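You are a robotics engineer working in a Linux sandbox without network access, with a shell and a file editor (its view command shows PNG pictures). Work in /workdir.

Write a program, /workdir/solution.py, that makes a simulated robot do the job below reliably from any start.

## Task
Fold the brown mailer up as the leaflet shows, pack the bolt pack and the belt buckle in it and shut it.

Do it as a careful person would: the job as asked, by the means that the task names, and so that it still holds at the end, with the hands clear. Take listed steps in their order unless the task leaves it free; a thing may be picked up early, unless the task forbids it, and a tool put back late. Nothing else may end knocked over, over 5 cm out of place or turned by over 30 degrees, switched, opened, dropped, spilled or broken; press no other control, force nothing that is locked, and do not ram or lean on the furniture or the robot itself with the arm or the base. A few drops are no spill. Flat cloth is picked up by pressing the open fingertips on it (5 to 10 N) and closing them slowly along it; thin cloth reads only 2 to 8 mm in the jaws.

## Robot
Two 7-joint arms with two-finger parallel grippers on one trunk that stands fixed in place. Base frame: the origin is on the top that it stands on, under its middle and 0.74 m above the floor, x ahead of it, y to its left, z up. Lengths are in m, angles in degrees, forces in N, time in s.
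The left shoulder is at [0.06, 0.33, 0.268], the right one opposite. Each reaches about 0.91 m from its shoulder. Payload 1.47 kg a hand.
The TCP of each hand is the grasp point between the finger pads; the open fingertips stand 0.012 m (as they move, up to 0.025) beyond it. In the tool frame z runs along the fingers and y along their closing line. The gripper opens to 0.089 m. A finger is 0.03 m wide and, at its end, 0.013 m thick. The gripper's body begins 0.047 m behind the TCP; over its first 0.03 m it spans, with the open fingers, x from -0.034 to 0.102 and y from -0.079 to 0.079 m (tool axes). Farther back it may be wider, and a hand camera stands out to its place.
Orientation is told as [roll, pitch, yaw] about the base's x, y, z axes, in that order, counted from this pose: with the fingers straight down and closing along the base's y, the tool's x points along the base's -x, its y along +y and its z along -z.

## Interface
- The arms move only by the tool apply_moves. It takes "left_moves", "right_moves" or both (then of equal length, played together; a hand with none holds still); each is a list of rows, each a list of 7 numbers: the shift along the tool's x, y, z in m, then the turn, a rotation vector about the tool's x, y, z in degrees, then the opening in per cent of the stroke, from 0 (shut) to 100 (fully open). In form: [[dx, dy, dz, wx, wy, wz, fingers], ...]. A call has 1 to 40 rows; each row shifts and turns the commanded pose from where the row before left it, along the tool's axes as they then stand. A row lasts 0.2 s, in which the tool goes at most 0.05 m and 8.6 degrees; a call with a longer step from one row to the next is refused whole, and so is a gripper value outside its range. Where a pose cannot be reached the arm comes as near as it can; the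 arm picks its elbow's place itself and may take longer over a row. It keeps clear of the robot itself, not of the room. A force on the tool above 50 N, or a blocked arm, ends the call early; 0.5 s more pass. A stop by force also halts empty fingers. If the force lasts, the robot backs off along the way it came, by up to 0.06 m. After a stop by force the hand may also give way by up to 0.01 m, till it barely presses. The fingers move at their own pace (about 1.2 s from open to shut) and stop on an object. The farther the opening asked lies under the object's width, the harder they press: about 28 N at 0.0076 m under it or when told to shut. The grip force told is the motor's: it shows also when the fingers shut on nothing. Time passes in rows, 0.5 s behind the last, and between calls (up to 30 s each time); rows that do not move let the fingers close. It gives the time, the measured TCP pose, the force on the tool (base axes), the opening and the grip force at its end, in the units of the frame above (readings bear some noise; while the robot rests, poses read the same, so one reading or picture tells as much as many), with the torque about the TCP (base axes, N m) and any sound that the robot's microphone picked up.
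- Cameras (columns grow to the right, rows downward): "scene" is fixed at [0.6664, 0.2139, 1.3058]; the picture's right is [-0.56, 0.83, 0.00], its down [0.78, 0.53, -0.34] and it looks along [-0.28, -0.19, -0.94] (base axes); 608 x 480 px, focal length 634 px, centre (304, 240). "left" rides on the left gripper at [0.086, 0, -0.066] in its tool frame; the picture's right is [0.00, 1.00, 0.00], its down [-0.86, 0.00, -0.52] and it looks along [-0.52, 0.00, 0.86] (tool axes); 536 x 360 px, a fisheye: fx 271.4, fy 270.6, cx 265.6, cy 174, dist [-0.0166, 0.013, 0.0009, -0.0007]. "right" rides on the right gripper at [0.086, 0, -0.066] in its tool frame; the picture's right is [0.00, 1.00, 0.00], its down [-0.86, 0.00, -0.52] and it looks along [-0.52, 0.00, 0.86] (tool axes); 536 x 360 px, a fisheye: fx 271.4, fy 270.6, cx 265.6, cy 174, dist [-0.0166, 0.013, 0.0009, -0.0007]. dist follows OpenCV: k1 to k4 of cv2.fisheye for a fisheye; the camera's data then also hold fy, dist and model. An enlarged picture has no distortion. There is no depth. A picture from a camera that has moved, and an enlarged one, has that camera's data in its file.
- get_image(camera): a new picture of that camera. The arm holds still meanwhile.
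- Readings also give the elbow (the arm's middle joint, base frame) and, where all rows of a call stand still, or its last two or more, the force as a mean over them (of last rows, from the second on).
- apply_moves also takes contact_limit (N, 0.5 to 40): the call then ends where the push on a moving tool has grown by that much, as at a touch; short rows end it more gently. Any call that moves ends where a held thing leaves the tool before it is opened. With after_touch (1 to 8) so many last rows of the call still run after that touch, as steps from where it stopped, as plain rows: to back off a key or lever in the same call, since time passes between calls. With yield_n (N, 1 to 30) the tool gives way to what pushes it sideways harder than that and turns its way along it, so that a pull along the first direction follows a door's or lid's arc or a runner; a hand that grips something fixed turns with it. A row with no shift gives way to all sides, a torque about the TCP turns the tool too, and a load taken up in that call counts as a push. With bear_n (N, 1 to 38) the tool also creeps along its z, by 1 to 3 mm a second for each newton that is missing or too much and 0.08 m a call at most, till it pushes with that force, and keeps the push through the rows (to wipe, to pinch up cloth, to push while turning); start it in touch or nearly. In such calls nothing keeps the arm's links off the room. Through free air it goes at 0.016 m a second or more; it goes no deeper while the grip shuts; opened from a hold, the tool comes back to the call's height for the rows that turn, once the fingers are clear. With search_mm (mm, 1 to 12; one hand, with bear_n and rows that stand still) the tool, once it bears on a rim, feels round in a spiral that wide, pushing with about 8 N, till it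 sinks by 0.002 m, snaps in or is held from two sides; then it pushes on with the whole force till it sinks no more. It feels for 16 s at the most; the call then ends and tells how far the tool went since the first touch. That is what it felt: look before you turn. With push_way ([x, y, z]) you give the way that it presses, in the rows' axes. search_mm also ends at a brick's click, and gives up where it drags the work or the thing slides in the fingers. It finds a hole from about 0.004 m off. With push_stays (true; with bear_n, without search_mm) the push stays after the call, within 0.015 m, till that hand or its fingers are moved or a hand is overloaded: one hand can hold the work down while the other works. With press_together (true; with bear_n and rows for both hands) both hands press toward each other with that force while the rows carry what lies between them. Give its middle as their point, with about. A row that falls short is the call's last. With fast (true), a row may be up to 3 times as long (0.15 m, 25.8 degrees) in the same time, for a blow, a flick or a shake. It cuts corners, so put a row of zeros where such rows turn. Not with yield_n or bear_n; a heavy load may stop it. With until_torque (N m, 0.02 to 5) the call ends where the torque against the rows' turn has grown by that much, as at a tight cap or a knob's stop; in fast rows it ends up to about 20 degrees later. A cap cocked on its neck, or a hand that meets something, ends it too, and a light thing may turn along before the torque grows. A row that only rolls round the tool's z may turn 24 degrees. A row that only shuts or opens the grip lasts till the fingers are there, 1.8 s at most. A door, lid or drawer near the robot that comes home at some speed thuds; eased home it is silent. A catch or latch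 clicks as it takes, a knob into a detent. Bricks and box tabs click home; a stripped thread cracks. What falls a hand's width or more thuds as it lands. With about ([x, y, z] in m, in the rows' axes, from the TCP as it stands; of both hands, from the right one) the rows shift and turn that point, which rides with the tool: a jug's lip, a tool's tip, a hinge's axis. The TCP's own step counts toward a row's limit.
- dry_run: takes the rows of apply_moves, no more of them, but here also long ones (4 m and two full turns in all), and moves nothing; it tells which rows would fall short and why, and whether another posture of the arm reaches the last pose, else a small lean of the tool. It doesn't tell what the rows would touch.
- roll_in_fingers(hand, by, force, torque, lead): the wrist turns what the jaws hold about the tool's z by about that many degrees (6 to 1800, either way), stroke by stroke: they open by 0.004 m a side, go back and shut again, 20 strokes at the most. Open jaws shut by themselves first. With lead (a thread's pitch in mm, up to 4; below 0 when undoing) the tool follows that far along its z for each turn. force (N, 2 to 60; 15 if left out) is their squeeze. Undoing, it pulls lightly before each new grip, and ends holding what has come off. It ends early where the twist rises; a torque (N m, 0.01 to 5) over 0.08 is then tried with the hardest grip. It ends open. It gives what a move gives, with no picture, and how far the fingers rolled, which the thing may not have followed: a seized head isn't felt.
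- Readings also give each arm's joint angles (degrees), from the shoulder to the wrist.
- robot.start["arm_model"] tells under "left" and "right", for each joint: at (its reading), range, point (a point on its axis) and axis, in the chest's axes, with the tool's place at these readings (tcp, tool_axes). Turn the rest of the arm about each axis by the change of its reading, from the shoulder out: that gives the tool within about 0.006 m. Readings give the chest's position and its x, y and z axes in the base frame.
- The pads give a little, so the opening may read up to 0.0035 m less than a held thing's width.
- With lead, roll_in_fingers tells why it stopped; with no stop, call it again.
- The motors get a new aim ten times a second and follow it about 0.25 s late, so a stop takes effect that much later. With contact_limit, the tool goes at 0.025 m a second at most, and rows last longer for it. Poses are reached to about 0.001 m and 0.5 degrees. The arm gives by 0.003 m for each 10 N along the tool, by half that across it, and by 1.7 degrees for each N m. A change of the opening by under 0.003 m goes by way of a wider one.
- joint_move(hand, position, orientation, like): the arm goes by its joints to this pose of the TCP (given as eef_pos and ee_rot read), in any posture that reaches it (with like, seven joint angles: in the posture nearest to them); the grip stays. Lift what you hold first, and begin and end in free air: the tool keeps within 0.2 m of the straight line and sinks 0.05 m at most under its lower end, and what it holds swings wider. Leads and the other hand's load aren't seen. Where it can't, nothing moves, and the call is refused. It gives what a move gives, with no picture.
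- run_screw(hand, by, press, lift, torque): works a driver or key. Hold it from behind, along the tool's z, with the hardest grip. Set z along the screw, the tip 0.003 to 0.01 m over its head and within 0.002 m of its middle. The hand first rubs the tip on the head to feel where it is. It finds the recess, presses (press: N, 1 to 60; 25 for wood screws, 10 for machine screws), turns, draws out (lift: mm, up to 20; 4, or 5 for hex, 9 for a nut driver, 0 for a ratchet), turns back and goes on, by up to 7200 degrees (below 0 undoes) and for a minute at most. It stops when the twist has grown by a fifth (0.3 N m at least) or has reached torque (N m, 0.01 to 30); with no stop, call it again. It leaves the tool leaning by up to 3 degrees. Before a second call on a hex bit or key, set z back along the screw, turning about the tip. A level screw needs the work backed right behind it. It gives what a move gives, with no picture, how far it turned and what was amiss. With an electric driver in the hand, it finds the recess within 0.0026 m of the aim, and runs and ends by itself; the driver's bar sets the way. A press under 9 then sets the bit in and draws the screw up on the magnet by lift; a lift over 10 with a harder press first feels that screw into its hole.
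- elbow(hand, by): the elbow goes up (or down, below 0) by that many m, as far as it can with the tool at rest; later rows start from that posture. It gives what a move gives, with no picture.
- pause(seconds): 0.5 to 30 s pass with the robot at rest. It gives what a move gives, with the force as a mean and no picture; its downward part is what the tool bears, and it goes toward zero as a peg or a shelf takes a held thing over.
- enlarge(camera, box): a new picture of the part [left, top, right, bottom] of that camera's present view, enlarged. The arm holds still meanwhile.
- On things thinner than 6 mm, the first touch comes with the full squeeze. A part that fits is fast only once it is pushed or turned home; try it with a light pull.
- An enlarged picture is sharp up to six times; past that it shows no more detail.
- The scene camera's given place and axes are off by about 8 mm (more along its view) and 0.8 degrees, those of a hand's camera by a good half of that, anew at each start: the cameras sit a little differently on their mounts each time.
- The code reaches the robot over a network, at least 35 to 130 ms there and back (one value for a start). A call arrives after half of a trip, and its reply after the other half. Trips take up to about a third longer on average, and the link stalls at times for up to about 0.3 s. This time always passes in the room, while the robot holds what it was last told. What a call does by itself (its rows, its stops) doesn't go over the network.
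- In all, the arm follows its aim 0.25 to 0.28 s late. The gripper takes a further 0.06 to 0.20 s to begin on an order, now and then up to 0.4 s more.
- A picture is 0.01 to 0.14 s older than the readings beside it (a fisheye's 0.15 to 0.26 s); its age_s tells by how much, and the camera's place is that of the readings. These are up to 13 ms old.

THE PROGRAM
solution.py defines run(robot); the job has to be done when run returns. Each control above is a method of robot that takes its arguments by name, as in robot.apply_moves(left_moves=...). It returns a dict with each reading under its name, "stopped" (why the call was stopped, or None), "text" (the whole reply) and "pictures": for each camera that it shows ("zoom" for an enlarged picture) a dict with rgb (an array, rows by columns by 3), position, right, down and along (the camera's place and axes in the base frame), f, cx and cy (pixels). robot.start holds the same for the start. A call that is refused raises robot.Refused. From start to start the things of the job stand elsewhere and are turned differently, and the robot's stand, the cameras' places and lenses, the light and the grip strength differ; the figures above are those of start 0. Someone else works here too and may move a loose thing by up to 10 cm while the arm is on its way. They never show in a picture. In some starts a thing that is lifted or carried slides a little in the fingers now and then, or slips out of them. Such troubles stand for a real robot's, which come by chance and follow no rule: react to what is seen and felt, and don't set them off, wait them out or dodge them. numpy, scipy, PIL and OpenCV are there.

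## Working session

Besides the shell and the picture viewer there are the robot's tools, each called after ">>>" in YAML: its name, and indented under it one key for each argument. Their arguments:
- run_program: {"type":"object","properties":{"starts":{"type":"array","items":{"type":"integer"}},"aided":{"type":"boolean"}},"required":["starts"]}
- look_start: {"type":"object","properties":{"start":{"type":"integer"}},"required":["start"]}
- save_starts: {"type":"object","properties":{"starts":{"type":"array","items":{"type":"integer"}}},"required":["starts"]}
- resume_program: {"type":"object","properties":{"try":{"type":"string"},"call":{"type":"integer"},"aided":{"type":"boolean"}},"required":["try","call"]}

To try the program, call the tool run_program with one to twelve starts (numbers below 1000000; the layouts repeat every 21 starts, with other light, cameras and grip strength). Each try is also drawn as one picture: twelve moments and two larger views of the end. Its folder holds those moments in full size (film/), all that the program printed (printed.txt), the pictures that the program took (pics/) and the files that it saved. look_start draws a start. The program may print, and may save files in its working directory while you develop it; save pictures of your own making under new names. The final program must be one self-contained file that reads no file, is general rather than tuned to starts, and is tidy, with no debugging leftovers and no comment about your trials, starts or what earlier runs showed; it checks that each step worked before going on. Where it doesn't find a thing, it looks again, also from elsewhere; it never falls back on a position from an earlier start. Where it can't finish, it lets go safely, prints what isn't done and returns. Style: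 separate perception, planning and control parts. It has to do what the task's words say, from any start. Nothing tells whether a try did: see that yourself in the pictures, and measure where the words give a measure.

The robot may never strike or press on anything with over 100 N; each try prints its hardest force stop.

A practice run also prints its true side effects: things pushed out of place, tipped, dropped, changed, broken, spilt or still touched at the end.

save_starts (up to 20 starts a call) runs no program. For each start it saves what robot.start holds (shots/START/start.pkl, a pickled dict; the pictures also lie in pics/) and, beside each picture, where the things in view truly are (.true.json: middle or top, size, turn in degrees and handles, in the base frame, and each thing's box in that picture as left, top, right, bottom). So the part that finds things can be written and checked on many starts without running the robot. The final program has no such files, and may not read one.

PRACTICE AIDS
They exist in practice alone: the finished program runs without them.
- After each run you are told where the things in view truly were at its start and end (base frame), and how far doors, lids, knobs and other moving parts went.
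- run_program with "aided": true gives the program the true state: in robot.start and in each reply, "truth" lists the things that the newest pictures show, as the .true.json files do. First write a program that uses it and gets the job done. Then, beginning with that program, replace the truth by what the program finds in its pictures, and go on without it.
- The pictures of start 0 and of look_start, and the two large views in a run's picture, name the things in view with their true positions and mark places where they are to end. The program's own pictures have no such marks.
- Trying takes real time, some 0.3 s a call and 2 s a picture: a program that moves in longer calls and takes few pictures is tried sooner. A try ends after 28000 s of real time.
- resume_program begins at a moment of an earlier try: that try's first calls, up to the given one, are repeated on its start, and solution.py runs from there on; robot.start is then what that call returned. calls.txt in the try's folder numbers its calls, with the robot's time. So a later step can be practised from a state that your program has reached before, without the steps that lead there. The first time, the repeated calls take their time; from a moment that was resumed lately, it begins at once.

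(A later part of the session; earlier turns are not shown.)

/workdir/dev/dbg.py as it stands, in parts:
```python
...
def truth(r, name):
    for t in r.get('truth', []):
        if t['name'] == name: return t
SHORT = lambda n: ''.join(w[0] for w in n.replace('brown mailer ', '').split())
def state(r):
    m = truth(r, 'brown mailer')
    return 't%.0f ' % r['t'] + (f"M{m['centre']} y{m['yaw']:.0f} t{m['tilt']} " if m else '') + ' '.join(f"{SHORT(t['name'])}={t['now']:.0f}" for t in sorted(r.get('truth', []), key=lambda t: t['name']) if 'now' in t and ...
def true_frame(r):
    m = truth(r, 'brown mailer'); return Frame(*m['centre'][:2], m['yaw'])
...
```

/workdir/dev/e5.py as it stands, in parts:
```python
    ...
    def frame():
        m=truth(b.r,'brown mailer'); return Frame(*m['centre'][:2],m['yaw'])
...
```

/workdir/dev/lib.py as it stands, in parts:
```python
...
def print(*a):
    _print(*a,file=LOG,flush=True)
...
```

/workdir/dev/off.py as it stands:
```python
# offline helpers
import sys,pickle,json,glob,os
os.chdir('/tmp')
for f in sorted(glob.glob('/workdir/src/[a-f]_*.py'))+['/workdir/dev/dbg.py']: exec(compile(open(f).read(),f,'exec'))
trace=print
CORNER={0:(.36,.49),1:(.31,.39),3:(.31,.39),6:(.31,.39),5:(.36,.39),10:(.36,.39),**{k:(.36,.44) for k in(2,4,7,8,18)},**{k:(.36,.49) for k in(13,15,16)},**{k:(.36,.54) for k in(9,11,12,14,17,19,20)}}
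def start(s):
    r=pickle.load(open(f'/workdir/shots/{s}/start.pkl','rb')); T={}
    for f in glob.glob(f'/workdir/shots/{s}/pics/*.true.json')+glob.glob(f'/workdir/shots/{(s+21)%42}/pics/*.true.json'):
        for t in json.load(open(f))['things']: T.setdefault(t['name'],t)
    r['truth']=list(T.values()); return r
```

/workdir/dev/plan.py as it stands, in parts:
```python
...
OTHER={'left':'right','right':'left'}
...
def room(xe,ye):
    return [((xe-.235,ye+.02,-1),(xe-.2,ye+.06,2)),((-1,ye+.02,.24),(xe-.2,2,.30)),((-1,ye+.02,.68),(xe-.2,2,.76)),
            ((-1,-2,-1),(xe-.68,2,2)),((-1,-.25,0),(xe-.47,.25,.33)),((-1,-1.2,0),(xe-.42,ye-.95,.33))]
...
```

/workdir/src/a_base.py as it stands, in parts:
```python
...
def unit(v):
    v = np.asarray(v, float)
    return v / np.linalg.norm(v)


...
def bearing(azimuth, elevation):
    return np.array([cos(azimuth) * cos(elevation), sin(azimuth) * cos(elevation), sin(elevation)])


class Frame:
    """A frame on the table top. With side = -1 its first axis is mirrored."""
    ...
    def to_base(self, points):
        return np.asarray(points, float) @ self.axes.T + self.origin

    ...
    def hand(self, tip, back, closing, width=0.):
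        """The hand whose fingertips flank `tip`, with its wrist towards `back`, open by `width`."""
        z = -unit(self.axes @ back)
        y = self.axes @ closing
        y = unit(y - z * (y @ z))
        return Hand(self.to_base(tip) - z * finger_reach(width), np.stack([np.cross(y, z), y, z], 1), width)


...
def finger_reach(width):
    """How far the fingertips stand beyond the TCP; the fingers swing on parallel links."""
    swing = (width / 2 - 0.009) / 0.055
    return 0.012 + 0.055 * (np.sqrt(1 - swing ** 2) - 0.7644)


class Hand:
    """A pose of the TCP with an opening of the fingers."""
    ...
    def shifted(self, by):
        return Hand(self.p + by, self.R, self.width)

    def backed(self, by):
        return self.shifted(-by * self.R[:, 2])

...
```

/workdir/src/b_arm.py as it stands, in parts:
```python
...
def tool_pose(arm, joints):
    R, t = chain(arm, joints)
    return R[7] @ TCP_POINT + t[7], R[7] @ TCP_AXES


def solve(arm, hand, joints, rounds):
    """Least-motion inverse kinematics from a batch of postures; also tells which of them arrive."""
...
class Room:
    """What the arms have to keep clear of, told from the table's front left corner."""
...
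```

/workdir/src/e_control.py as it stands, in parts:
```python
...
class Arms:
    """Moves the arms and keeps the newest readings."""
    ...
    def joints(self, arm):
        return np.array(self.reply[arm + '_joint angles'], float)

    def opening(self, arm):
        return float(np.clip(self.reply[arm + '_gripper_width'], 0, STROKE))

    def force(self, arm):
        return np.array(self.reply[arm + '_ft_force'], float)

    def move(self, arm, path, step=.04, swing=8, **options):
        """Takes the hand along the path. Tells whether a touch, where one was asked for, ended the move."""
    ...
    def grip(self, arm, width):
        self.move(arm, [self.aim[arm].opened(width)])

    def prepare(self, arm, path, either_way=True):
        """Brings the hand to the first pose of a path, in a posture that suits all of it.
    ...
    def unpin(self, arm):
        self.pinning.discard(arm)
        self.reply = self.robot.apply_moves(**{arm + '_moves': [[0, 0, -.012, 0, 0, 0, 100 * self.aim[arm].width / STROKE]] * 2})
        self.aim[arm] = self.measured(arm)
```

```bash
cd /workdir; cat > dev/fake.py <<'E'
# own rough MuJoCo model of card + floating grippers, with the robot's API (kinematic arms)
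import mujoco
from PIL import Image,ImageDraw
EAR=[(.09,.0595),(.138,.0595),(.142,.0635),(.142,.1012),(.1175,.115),(.09,.117)]
WING=[(.0827,.1225),(.0905,.124),(.103,.1305),(.117,.1425),(.1355,.168),(.1355,.2025),(.0827,.222)]
def rect(a,b,c,d): return [(a,c),(b,c),(b,d),(a,d)]
PAN=[('floor',None,rect(-.0933,.0933,-.0565,.0565),None,None,0),
 ('front wall','floor',rect(-.09,.09,-.1192,-.0565),(0,-.0565),(-1,0),.18),
 ('back wall','floor',rect(-.09,.09,.0565,.1194),(0,.0565),(1,0),.18),
 ('lid','back wall',rect(-.0827,.0827,.1194,.229),(0,.1194),(1,0),.165),
 ('tuck flap','lid',[(-.077,.229),(.077,.229),(.077,.265),(.071,.279),(.057,.2845),(-.057,.2845),(-.071,.279),(-.077,.265)],(0,.229),(1,0),.154)]
for s,n in((1,'right'),(-1,'left')):
    m=lambda P,t=1:[(s*a,t*b) for a,b in P]
    PAN+=[(n+' front ear','front wall',m(EAR,-1),(s*.09,0),(0,-s),.057),(n+' back ear','back wall',m(EAR),(s*.09,0),(0,-s),.057),
     (n+' outer wall','floor',m([(.0933,-.0555),(.099,-.0577),(.1562,-.0577),(.1562,.0577),(.099,.0577),(.0933,.0555)]),(s*.0933,0),(0,-s),.113),
     (n+' wall top',n+' outer wall',m(rect(.1562,.163,-.053,.053)),(s*.1562,0),(0,-s),.106),
     (n+' inner wall',n+' wall top',m([(.163,-.053),(.2235,-.0505),(.2235,.0505),(.163,.053)]),(s*.163,0),(0,-s),.106),
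     (n+' lid wing','lid',m(WING),(s*.0827,0),(0,-s),.1)]
FING=[(0,0),(.008,0),(.013,-.012),(.018,-.04),(.033,-.058),(.028,-.067),(.004,-.052),(0,-.04)]
class Refused(Exception): pass
class Fake:
    Refused=Refused
    def __init__(s,st,pose=None,ang=None,physics=True,mu=.6,joints=None):
        r=start(st); s.C=CORNER[st%21]; m=truth(r,'brown mailer'); pose=pose or (*m['centre'][:2],m['yaw']); s.physics=physics; s.things=[t for t in r['truth'] if t['name'] in('bolt pack','belt buckle')]
        s.q={h:np.array((joints or {}).get(h,r[h+'_joint angles']),float) for h in OTHER}; s.cmd={h:tuple(x[0] for x in tool_pose(h,s.q[h])) for h in OTHER}; s.g={h:.089 for h in OTHER}; s.t=0; s.room=Room(*s.C); s.seen={}; s.mingap=1
        A='';vs=lambda V:' '.join('%.5f'%x for v in V for x in v)
        def body(name):
            nonlocal A
            n,par,P,piv,ax,L=next(p for p in PAN if p[0]==name); A+=f'<mesh name="{n}" vertex="{vs([(a,b,z) for a,b in P for z in(-.0015,.0015)])}"/>'
            j='<freejoint/>' if par is None else f'<joint name="{n}" pos="{piv[0]} {piv[1]} 0" axis="{ax[0]} {ax[1]} 0" range="-100 140" armature="3e-5" damping="{.02*L}" frictionloss="{.11*L}"/>'
            at=f'pos="{pose[0]} {pose[1]} .0015" euler="0 0 {pose[2]}"' if par is None else ''
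            return f'<body name="{n}" {at}>{j}<geom name="{n}" type="mesh" mesh="{n}" density="170" friction="{mu}"/>'+''.join(body(p[0]) for p in PAN if p[1]==n)+'</body>'
        card=body('floor'); G='';E='';ACT=''
        for k in(1,-1): A+=f'<mesh name="f{k}" vertex="{vs([(x,k*y,z) for y,z in FING for x in(-.015,.015)])}"/>'
        for h in OTHER:
            p,R=s.cmd[h]; at=f'pos="{vs([p])}" quat="{vs([Rotation.from_matrix(R).as_quat(scalar_first=True)])}"'; c='contype="2" conaffinity="1" '
            G+=f'<body name="m{h}" mocap="true" {at}/><body name="{h}" {at} gravcomp="1"><freejoint/><inertial pos="0 0 0" mass="1" diaginertia=".01 .01 .01"/>'
            for n,pos,size in(('palm','0 0 -.062','.03 .036 .015'),('body','0 0 -.12','.037 .05 .05'),('knuckle','0 0 -.062','.012 .079 .015'),('cam','.086 0 -.068','.016 .016 .016'),('box','-.06 0 -.1','.023 .022 .022'),('wrist','0 0 -.22','.038 .038 .05')):
                G+=f'<geom name="{h[0]}.{n}" type="box" pos="{pos}" size="{size}" {c} friction="{mu}"/>'
            for k in(1,-1):
                G+=f'<body gravcomp="1"><inertial pos="0 0 0" mass=".05" diaginertia="1e-4 1e-4 1e-4"/><joint name="{h}y{k}" type="slide" axis="0 {k} 0" damping="40" armature=".3"/><joint name="{h}z{k}" type="slide" axis="0 0 1" damping="150" armature=".5"/><geom name="{h[0]}.f{k:+d}" type="mesh" mesh="f{k}" {c} friction="{mu+.2}"/><geom name="{h[0]}.pad{k:+d}" type="box" pos="0 {k*.0018} -.019" size=".015 .002 .019" {c} friction="1.3" condim="4"/></body>'
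                ACT+=f'<position name="{h}y{k}" joint="{h}y{k}" kp="7400" forcerange="-28 28"/><position name="{h}z{k}" joint="{h}z{k}" kp="60000"/>'
            G+='</body>'; E+=f'<joint joint1="{h}y1" joint2="{h}y-1" solref=".003 1"/>'
        s.m=mujoco.MjModel.from_xml_string(f'<mujoco><option timestep=".001" integrator="implicitfast" cone="elliptic" impratio="10"><flag multiccd="enable"/></option><default><geom solref=".003 1" solimp=".98 .999 .001"/></default><asset>{A}</asset><worldbody><geom name="table" type="box" pos="{s.C[0]-.5} {s.C[1]-1} -.02" size=".5 1 .02" friction="{mu}"/>{card}{G}</worldbody><equality>{E}</equality><actuator>{ACT}</actuator></mujoco>')
        s.d=mujoco.MjData(s.m); s.J=[s.m.joint(p[0]).id for p in PAN[1:]]; s.qa=s.m.jnt_qposadr[s.J]; s.L=np.array([p[5] for p in PAN[1:]]); s.mx=np.full(len(s.J),6.); s.th0=np.zeros(len(s.J)); s.lock=set()
        for k,mxv in (ang or {}).items():
            i=[SHORT(p[0]) for p in PAN[1:]].index(k); s.mx[i]=mxv; s.th0[i]=.53*(mxv-8); s.d.qpos[s.qa[i]]=np.radians(s.th0[i]+7)
            if mxv==90 and k[1:] in('ow','wt','iw'): s.lock.add(k[0]); s.d.qpos[s.qa[i]]=np.pi/2
            if mxv==91: s.d.qpos[s.qa[i]]=np.pi/2; s.mx[i]=135; s.th0[i]=67
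        s.aim={h:s.cmd[h] for h in OTHER}; s.w={h:.089 for h in OTHER}; s.F={h:np.zeros(3) for h in OTHER}; s.film=[]; s.quiet=False
        for h in OTHER:
            for k in(1,-1): s.d.joint(f'{h}y{k}').qpos=.0445; s.d.joint(f'{h}z{k}').qpos=.012
        s.ids={h:(s.m.body(h).id,s.m.joint(s.m.body(h).jntadr[0]).qposadr[0],s.m.body(h).dofadr[0],[s.m.actuator(f'{h}{a}{k}').id for a in'yz' for k in(1,-1)],s.m.joint(f'{h}y1').qposadr[0]) for h in OTHER}
        mujoco.mj_forward(s.m,s.d); s.run(.5); s.start=s.reply(None)
    def run(s,T):
        s.t+=T
        if not s.physics:
            for h in OTHER: s.aim[h]=s.cmd[h]; s.w[h]=s.g[h]; s.teleport(h)
            return
        d=s.d;m=s.m
        for _ in range(int(round(T/.004))):
            th=np.degrees(d.qpos[s.qa]); s.mx=np.maximum(s.mx,th); top=np.maximum(.53*(s.mx-8),0); span=s.mx-top
            s.th0=np.minimum(np.clip(s.th0,th-np.minimum(span,37.5),th+27.5),top); k=s.L*1.0/np.radians(span); rest=s.th0.copy()
            for n in('l','r'):
                I=[i for i,p in enumerate(PAN[1:]) if SHORT(p[0]) in(n+'ow',n+'wt',n+'iw')]
                e=d.body(('left' if n=='l' else 'right')+' inner wall'); f=d.body('floor'); P=f.xmat.reshape(3,3).T@(e.xpos+e.xmat.reshape(3,3)@[.2235*(1 if n=='r' else -1),0,0]-f.xpos)
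                if abs(abs(P[0])-.0863)<.002 and P[2]<.006 and th[I].sum()>250: s.lock.add(n)
                if n in s.lock: k[I]=3; rest[I]=90
            m.jnt_stiffness[s.J]=k; m.qpos_spring[s.qa]=np.radians(rest)
            for h in OTHER:
                b,qa,da,act,fy=s.ids[h]; p,R=s.aim[h]; P,Q=s.cmd[h]
                if s.aim[h] is not s.cmd[h]: s.aim[h]=(p+(P-p)*.04,R@Rotation.from_rotvec(Rotation.from_matrix(R.T@Q).as_rotvec()*.04).as_matrix())
                p,R=s.aim[h]; Rn=d.xmat[b].reshape(3,3); e=Rn.T@R
                F=5000*(p-d.qpos[qa:qa+3]); d.qfrc_applied[da:da+3]=F-140*d.qvel[da:da+3]; s.F[h]=.9*s.F[h]-.1*d.qfrc_applied[da:da+3]
                d.qfrc_applied[da+3:da+6]=34*.5*np.array([e[2,1]-e[1,2],e[0,2]-e[2,0],e[1,0]-e[0,1]])-1.1*d.qvel[da+3:da+6]
                g=s.g[h] if s.g[h]>0 else -.006; s.w[h]+=np.clip(g-s.w[h],-.0003,.0003); d.ctrl[act[:2]]=s.w[h]/2; d.ctrl[act[2:]]=finger_reach(max(0,2*d.qpos[fy]))
            mujoco.mj_step(m,d,4)
        f=np.zeros(6)
        for i in range(d.ncon):
            a,b=(m.geom(g).name for g in d.contact[i].geom)
            if ('.' in a)!=('.' in b):
                mujoco.mj_contactForce(m,d,i,f); a,b=(a,b) if '.' in a else (b,a); k=a+':'+SHORT(b); s.seen[k]=max(s.seen.get(k,0),f[0])
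    def teleport(s,h):
        b,qa,da,act,fy=s.ids[h]; s.aim[h]=s.cmd[h]; s.d.qpos[qa:qa+3]=s.cmd[h][0]; s.d.qpos[qa+3:qa+7]=Rotation.from_matrix(s.cmd[h][1]).as_quat(scalar_first=True); mujoco.mj_kinematics(s.m,s.d)
    def pose(s,h): b=s.d.body(h); return b.xpos.copy(),b.xmat.reshape(3,3).copy()
    def reply(s,stopped):
        r={'t':s.t,'stopped':stopped,'text':'','pictures':{}}
        for h in OTHER:
            p,R=s.pose(h); r.update({h+'_eef_pos':p,h+'_ee_rot':Rotation.from_matrix(R@FINGERS_DOWN).as_euler('xyz',degrees=True),h+'_ft_force':s.F[h].copy(),h+'_gripper_width':2*s.d.qpos[s.ids[h][4]] if s.physics else s.g[h],h+'_joint angles':s.q[h]})
        f=s.d.body('floor'); R=f.xmat.reshape(3,3)
        r['truth']=s.things+[{'name':'brown mailer','centre':[round(float(x),3) for x in f.xpos],'yaw':np.degrees(np.arctan2(R[1,0],R[0,0])),'tilt':int(np.degrees(np.arccos(min(1,R[2,2]))))}]+[{'name':'brown mailer '+p[0],'now':np.degrees(s.d.qpos[a])} for p,a in zip(PAN[1:],s.qa)]
        if not s.quiet and s.t>.6 and s.physics: print(state(r),'|',' '.join('%s=%.0f'%kv for kv in s.seen.items() if kv[1]>.3),'LOCK'+''.join(s.lock) if s.lock else '')
        s.seen={}; return r
    def apply_moves(s,left_moves=None,right_moves=None,contact_limit=None,bear_n=None,push_stays=False,**kw):
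        W={h:m for h,m in(('left',left_moves),('right',right_moves)) if m}; stopped=None; F0={h:s.F[h].copy() for h in W}
        def bear():
            for _ in range(200):
                e={h:bear_n+s.F[h]@s.cmd[h][1][:,2] for h in W}
                for h in W: p,R=s.cmd[h]; s.cmd[h]=(p+R[:,2]*np.clip(e[h]*.002,-.016,.016)*.04,R)
                s.run(.04)
                if max(map(abs,e.values()))<1: break
        if bear_n and s.physics: bear()
        for i in range(len(next(iter(W.values())))):
            a={h:s.cmd[h] for h in W}
            for h in W:
                row=np.array(W[h][i]); assert np.linalg.norm(row[:3])<=.05 and np.linalg.norm(row[3:6])<=8.6
                s.g[h]=row[6]*.00089
            n=10 if not contact_limit else max(10,int(max(np.linalg.norm(W[h][i][:3]) for h in W)/.0005))
            for j in range(1,n+1) if s.physics else [n]:
                for h in W: row=np.array(W[h][i]); p,R=a[h]; s.cmd[h]=(p+R@row[:3]*j/n,R@Rotation.from_rotvec(np.radians(row[3:6])*j/n).as_matrix())
                s.run(.02 if s.physics else .2)
                if contact_limit and any(np.linalg.norm(s.F[h]-F0[h])>contact_limit for h in W): stopped='changed by as much'
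                if any(np.linalg.norm(s.F[h])>50 for h in W): stopped='force'
                if stopped: break
            if all(not any(W[h][i][:6]) for h in W):
                for _ in range(18):
                    if any(abs(s.w[h]-(s.g[h] or -.006))>1e-4 for h in W) and s.physics: s.run(.1)
            for h in W:
                q,ok=solve(h,Hand(*s.cmd[h],0),s.q[h],10); s.q[h]=q[0]; g=s.room.gap(h,q,s.q[OTHER[h]],True)[0]; s.mingap=min(s.mingap,g)
                if not ok[0] or g<.003: print('  !! kin',h,ok,'%.3f'%g,np.round(q[0]))
            if stopped:
                for h in W: s.cmd[h]=s.pose(h)
                break
        s.run(.5); s.snap(); return s.reply(stopped)
    def joint_move(s,hand,position,orientation,like):
        s.cmd[hand]=(np.array(position),Rotation.from_euler('xyz',orientation,degrees=True).as_matrix()@FINGERS_DOWN); s.t+=np.abs(like-s.q[hand]).max()/50; s.q[hand]=np.array(like); s.teleport(hand); s.run(.1); q=s.quiet; s.quiet=True; r=s.reply(None); s.quiet=q; return r
    def pause(s,seconds): s.run(seconds); return s.reply(None)
    def snap(s): s.film.append((s.d.geom_xpos.copy(),s.d.geom_xmat.copy()))
    def draw(s,idx,az=-30,el=30,centre=None,scale=1300,cols=4,size=(320,300)):
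        from scipy.spatial import ConvexHull
        m=s.m; w=bearing(az,el); rt=unit(np.cross(UP,w)); up=np.cross(w,rt); rows=-(-len(idx)//cols); out=Image.new('RGB',(size[0]*cols,size[1]*rows))
        for n,k in enumerate(idx):
            X,Rm=s.film[k]; c=np.array(centre if centre is not None else X[1]+[0,0,.05]); zb=np.full(size[::-1],-9.); im=np.full((size[1],size[0],3),230,np.uint8); gy,gx=np.mgrid[:size[1],:size[0]]
            for g in range(m.ngeom):
                if m.geom_type[g]==7: i=m.geom_dataid[g]; V=m.mesh_vert[m.mesh_vertadr[i]:][:m.mesh_vertnum[i]].astype(float)
                else: V=np.array([(a,b,e) for a in(-1,1) for b in(-1,1) for e in(-1,1)])*m.geom_size[g]
                V=V@Rm[g].reshape(3,3).T+X[g]-c; H=ConvexHull(V); nm=m.geom(g).name; col=np.array((110,150,200) if g==0 else (200,90,90) if nm[:2]=='l.' else (90,170,90) if nm[:2]=='r.' else (230,175,110) if 'ear' not in nm and 'wing' not in nm and 'inner' not in nm else (240,215,130))
                for T,e in zip(H.simplices,H.equations):
                    if e[:3]@w<1e-3: continue
                    P=np.c_[size[0]/2+scale*V[T]@rt,size[1]/2-scale*V[T]@up]; mk=np.zeros(size[::-1],np.uint8); cv2.fillConvexPoly(mk,np.round(P*16).astype(np.int32),1,shift=4); yy,xx=np.nonzero(mk)
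                    z=-(e[3]+(xx-size[0]/2)/scale*(e[:3]@rt)-(yy-size[1]/2)/scale*(e[:3]@up))/(e[:3]@w); z=np.minimum(z,(V[T]@w).max()); ok=z>zb[yy,xx]; zb[yy[ok],xx[ok]]=z[ok]; im[yy[ok],xx[ok]]=col*(.7+.3*e[:3]@unit([.5,-.3,1]))
            I=Image.fromarray(im); ImageDraw.Draw(I).text((3,3),str(k),fill=(0,0,0)); out.paste(I,(n%cols*size[0],n//cols*size[1]))
        out.save('/workdir/pics/a.png')
E
cat > src/d_strokes.py <<'E'


# ====================================================================== planning: the strokes
# The mailer's frame: u along the front wall, v from the front wall to the lid, z up, from the floor's middle.

HALF_DEPTH, WALL, CARD = .0565, .063, .003


def hinged(hinge_v, angle, out, reach, u):
    """A point `reach` from the front (out = -1) or back (out = 1) hinge, and that panel's length and inner normal."""
    along, normal = np.array([0, out * cos(angle), sin(angle)]), np.array([0, -out * sin(angle), cos(angle)])
    return np.array([u, hinge_v, CARD / 2]) + reach * along, along, normal


def pinch(frame, out, angle, reach, u, skew, width):
    """The hand that pinches the front wall or the lid at a fold angle, leaning by `skew` towards +u."""
    tip, along, normal = hinged(out * HALF_DEPTH, angle, out, reach, u)
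    return frame.hand(tip, along * cos(skew) + np.array([sin(skew), 0, 0]), normal, width)
E
cat > dev/s1.py <<'E'
def obstacles(room, M, walls=False, lid=False):
    room.work = [(M, ((-.145, -.11, -1), (.145, .11, .07)))] * walls + [(M, ((-.14, .04, -1), (.14, .17, .23)))] * lid
def drag(A, arm, M, dx):
    w = [M.hand((0, -.02, z), UP, (1, 0, 0), STROKE) for z in (.12, .008)]
    w = A.prepare(arm, w + [w[1].shifted((dx, 0, 0))])
    A.move(arm, w[:2]); A.move(arm, [w[1].shifted((0, 0, -.012))], contact_limit=2.)
    h = A.aim[arm].shifted((0, 0, -.0015)); A.move(arm, [h]); trace('press', h.p, A.force(arm))
    A.move(arm, [h.shifted((dx, 0, 0))], step=.008); trace('drag', dx, A.force(arm), state(A.reply))
    A.move(arm, [A.aim[arm].shifted((0, 0, .1))])
def front(A):
    M = true_frame(A.reply); arm = 'right' if M.yaw < 100 else 'left'; u = .06 if M.yaw < 90 else -.06
    for k in range(4):
        M = true_frame(A.reply); dx = A.room.front + .018 - M.to_base((u, -HALF_DEPTH - .036, 0))[0]
        if dx < .004: break
        drag(A, arm, M, dx)
    sk = (35 if arm == 'left' else -35) - (M.yaw - 90)
    P = lambda a, w=0.: pinch(M, -1, a, .036, u, sk, w)
    w = [P(0, .03).backed(.06).shifted((0, 0, .1)), P(0, .03).backed(.06), P(0, .03), P(0)] + [P(a) for a in range(10, 131, 10)] + [P(a) for a in range(120, 79, -10)]
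    w += [P(80, .03), P(80, .03).backed(.09)]
    w = A.prepare(arm, w); A.move(arm, w[:2]); A.move(arm, w[2:3], step=.015); trace('at', state(A.reply), A.force(arm)); A.grip(arm, 0); trace('grip', A.opening(arm), A.force(arm), state(A.reply))
    for a, b in ((4, 7), (7, 13), (13, 17), (17, 22)):
        A.move(arm, w[a:b], swing=5.1); trace('fold', A.opening(arm), A.force(arm), state(A.reply))
    A.grip(arm, .03); A.move(arm, w[-1:]); trace('free', state(A.reply))
    return arm
def park(A, arm):
    s = 1 if arm == 'left' else -1
    A.prepare(arm, [Frame(0, 0, 0).hand((.45, s * .36, .25), UP, (0, 1, 0), A.aim[arm].width)])
def carry(A, arm, goal, lean=75, overfold=False):
    M = true_frame(A.reply); u = .04; obstacles(A.room, M, True)
    w = [pinch(M, -1, lean, .03, u, 0, .05).backed(.09), pinch(M, -1, lean, .03, u, 0, .05), pinch(M, -1, lean, .03, u, 0, 0)]
    p0, p1 = M.to_base((u, -HALF_DEPTH, 0)), goal.to_base((u, -HALF_DEPTH, 0))
    for f in np.linspace(0, 1, 9)[1:]:
        yaw = M.yaw + (goal.yaw - M.yaw) * f; o = p0 + (p1 - p0) * f - Frame(0, 0, yaw).to_base((u, -HALF_DEPTH, 0))
        w.append(pinch(Frame(*o[:2], yaw), -1, lean, .03, u, 0, 0))
    w += [pinch(goal, -1, lean, .03, u, 0, .04), pinch(goal, -1, lean, .03, u, 0, .04).backed(.09)]
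    w = A.prepare(arm, w); A.move(arm, w[:2], step=.02); A.grip(arm, 0); trace('grip', A.opening(arm), A.force(arm), state(A.reply))
    A.move(arm, w[3:-2], step=.02, swing=5); trace('carried', A.force(arm), state(A.reply)); A.grip(arm, .04); A.move(arm, w[-1:]); trace('free', state(A.reply))
def back(A):
    M = true_frame(A.reply); obstacles(A.room, M, True)
    w = [M.hand((.02, .0, .003 + z), bearing(-90, 80), (1, 0, 0), 0) for z in (.14, .005)]
    pin = A.prepare('left', w); A.move('left', pin); A.pin('left', 15); trace('pin', A.force('left'))
    P = lambda a, w=0.: pinch(M, 1, a, .122, -.105, -60, w)
    w = [P(0, .03).backed(.06).shifted((0, 0, .1)), P(0, .03).backed(.06), P(0, .03), P(0)] + [P(a) for a in range(10, 131, 10)] + [P(a) for a in range(120, 79, -10)]
    w += [P(80, .03), P(80, .03).backed(.09)]; arm = 'right'
    q = A.joints('left'); A.reply['left_joint angles'] = None
    A.joints = lambda h, j=A.joints: None if h == 'left' else j(h)
    w = A.prepare(arm, w); del A.joints
    A.move(arm, w[:2]); A.move(arm, w[2:3], step=.015); trace('at', state(A.reply), A.force(arm)); A.grip(arm, 0); trace('grip', A.opening(arm), A.force(arm), state(A.reply))
    for a, b in ((4, 7), (7, 11), (11, 14), (14, 17), (17, 22)):
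        A.move(arm, w[a:b], swing=5.1); trace('fold', A.opening(arm), A.force(arm), state(A.reply))
        if b == 11: A.unpin('left'); A.move('left', [pin[0], pin[0].shifted((0, .14, .03))])
    A.grip(arm, .03); A.move(arm, w[-1:]); trace('free', state(A.reply))
def run(robot, corner=(.36, .54)):
    A = Arms(robot, Room(*corner))
    park(A, 'left'); arm = front(A); park(A, arm)
    carry(A, 'right', Frame(A.room.front - .06, .06, 180)); park(A, 'right')
    back(A)
E
cat > dev/t2.py <<'E'
exec(open('/workdir/dev/off.py').read()); exec(open('/workdir/dev/fake.py').read()); exec(open('/workdir/dev/s1.py').read())
F=Fake(14); F.quiet=True
try: run(F,F.C)
finally: n=len(F.film); F.draw(list(np.linspace(0,n-1,12).astype(int)),scale=600)
E
time python3 dev/t2.py
```

```text
prepare left [-81. -41.  60. 126.  35.  80. 145.] 0.040 1
prepare right [ 46.  -1.  20. 135.   0.  46. -96.] 0.040 1
press [0.2349 0.0555 0.0135] [ 0.0193 -0.0066  7.6199]
drag 0.05500544306680277 [-4.9682  0.0522  7.719 ] t7 M[0.266, 0.062, 0.002] y71 t0 
prepare right [  40.    3.   20.  130.   -2.   47. -100.] 0.040 1
press [0.2849 0.0556 0.0135] [ 0.0275 -0.0094  7.6996]
drag 0.005163268708862745 [-4.9755  0.0395  7.7342] t12 M[0.27, 0.062, 0.002] y71 t0 
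prepare right [-14.  84.  59.  72.  16.  93. -27.] 0.022 2
at t19 M[0.27, 0.062, 0.002] y71 t0  [-0.0081  0.0057 -0.    ]
grip 0.003287094379628556 [-0.0425  0.0235  0.0058] t20 M[0.27, 0.062, 0.002] y71 t0 
fold 0.003296099496203303 [ 0.354  -0.1539  1.2641] t21 M[0.269, 0.062, 0.002] y71 t0 fw=29
fold 0.0033119130775705464 [ 0.7962 -0.1224  2.0435] t24 M[0.27, 0.062, 0.002] y71 t0 fw=90
fold 0.003321086883219882 [ 1.2639 -0.3355  2.427 ] t26 M[0.27, 0.062, 0.002] y71 t0 fw=130 lfe=-1 rfe=-1
fold 0.003321900808869154 [ 0.3498 -0.0453  0.7316] t29 M[0.27, 0.062, 0.002] y71 t0 fw=80
free t31 M[0.269, 0.062, 0.002] y71 t0 fw=64
prepare right [-40. -20.  31. 126.  11.  71. -14.] 0.040 1
prepare right [  4.  24.  47. 110.  -4.  59. -19.] 0.040 1
grip 0.0033007246467771914 [ 0.0434 -0.0338  0.3919] t36 M[0.269, 0.062, 0.002] y71 t0 fw=75
carried [-0.1161  0.0177 -0.1006] t41 M[0.3, 0.06, 0.002] y180 t0 fw=74
free t43 M[0.3, 0.06, 0.002] y180 t0 fw=64
prepare right [-17. -17.  11. 126.   3.  70.  -7.] 0.040 1
prepare left [-31.  30.  96. 126. 148. -52.  -8.] 0.040 2
pin [ 0.0008  2.3311 20.4862]Traceback (most recent call last):
  File "/workdir/dev/t2.py", line 3, in <module>
    try: run(F,F.C)
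         ~~~^^^^^^^
  File "<string>", line 57, in run
  File "<string>", line 47, in back
  File "/workdir/src/e_control.py", line 67, in prepare
    raise Trouble(f'the {arm} arm finds no way to its work')
Trouble: the right arm finds no way to its work

real	0m14.099s
user	0m13.393s
sys	0m0.468s
```

```bash
cd /workdir && ls && wc -l src/* dev/*.py
```

```text
dev
pics
runs
shots
solution.py
src
start0
  104 src/a_base.py
  190 src/b_arm.py
   18 src/d_strokes.py
   85 src/e_control.py
   37 dev/carve.py
   22 dev/dbg.py
   23 dev/e1.py
   25 dev/e2.py
   24 dev/e3.py
   20 dev/e4.py
   34 dev/e5.py
    4 dev/e6.py
   11 dev/edge.py
  143 dev/fake.py
   55 dev/kin.py
  110 dev/lib.py
   15 dev/map.py
   13 dev/mont.py
   11 dev/off.py
   96 dev/plan.py
   11 dev/rect.py
   57 dev/s1.py
   25 dev/t1.py
    4 dev/t2.py
 1137 total
```

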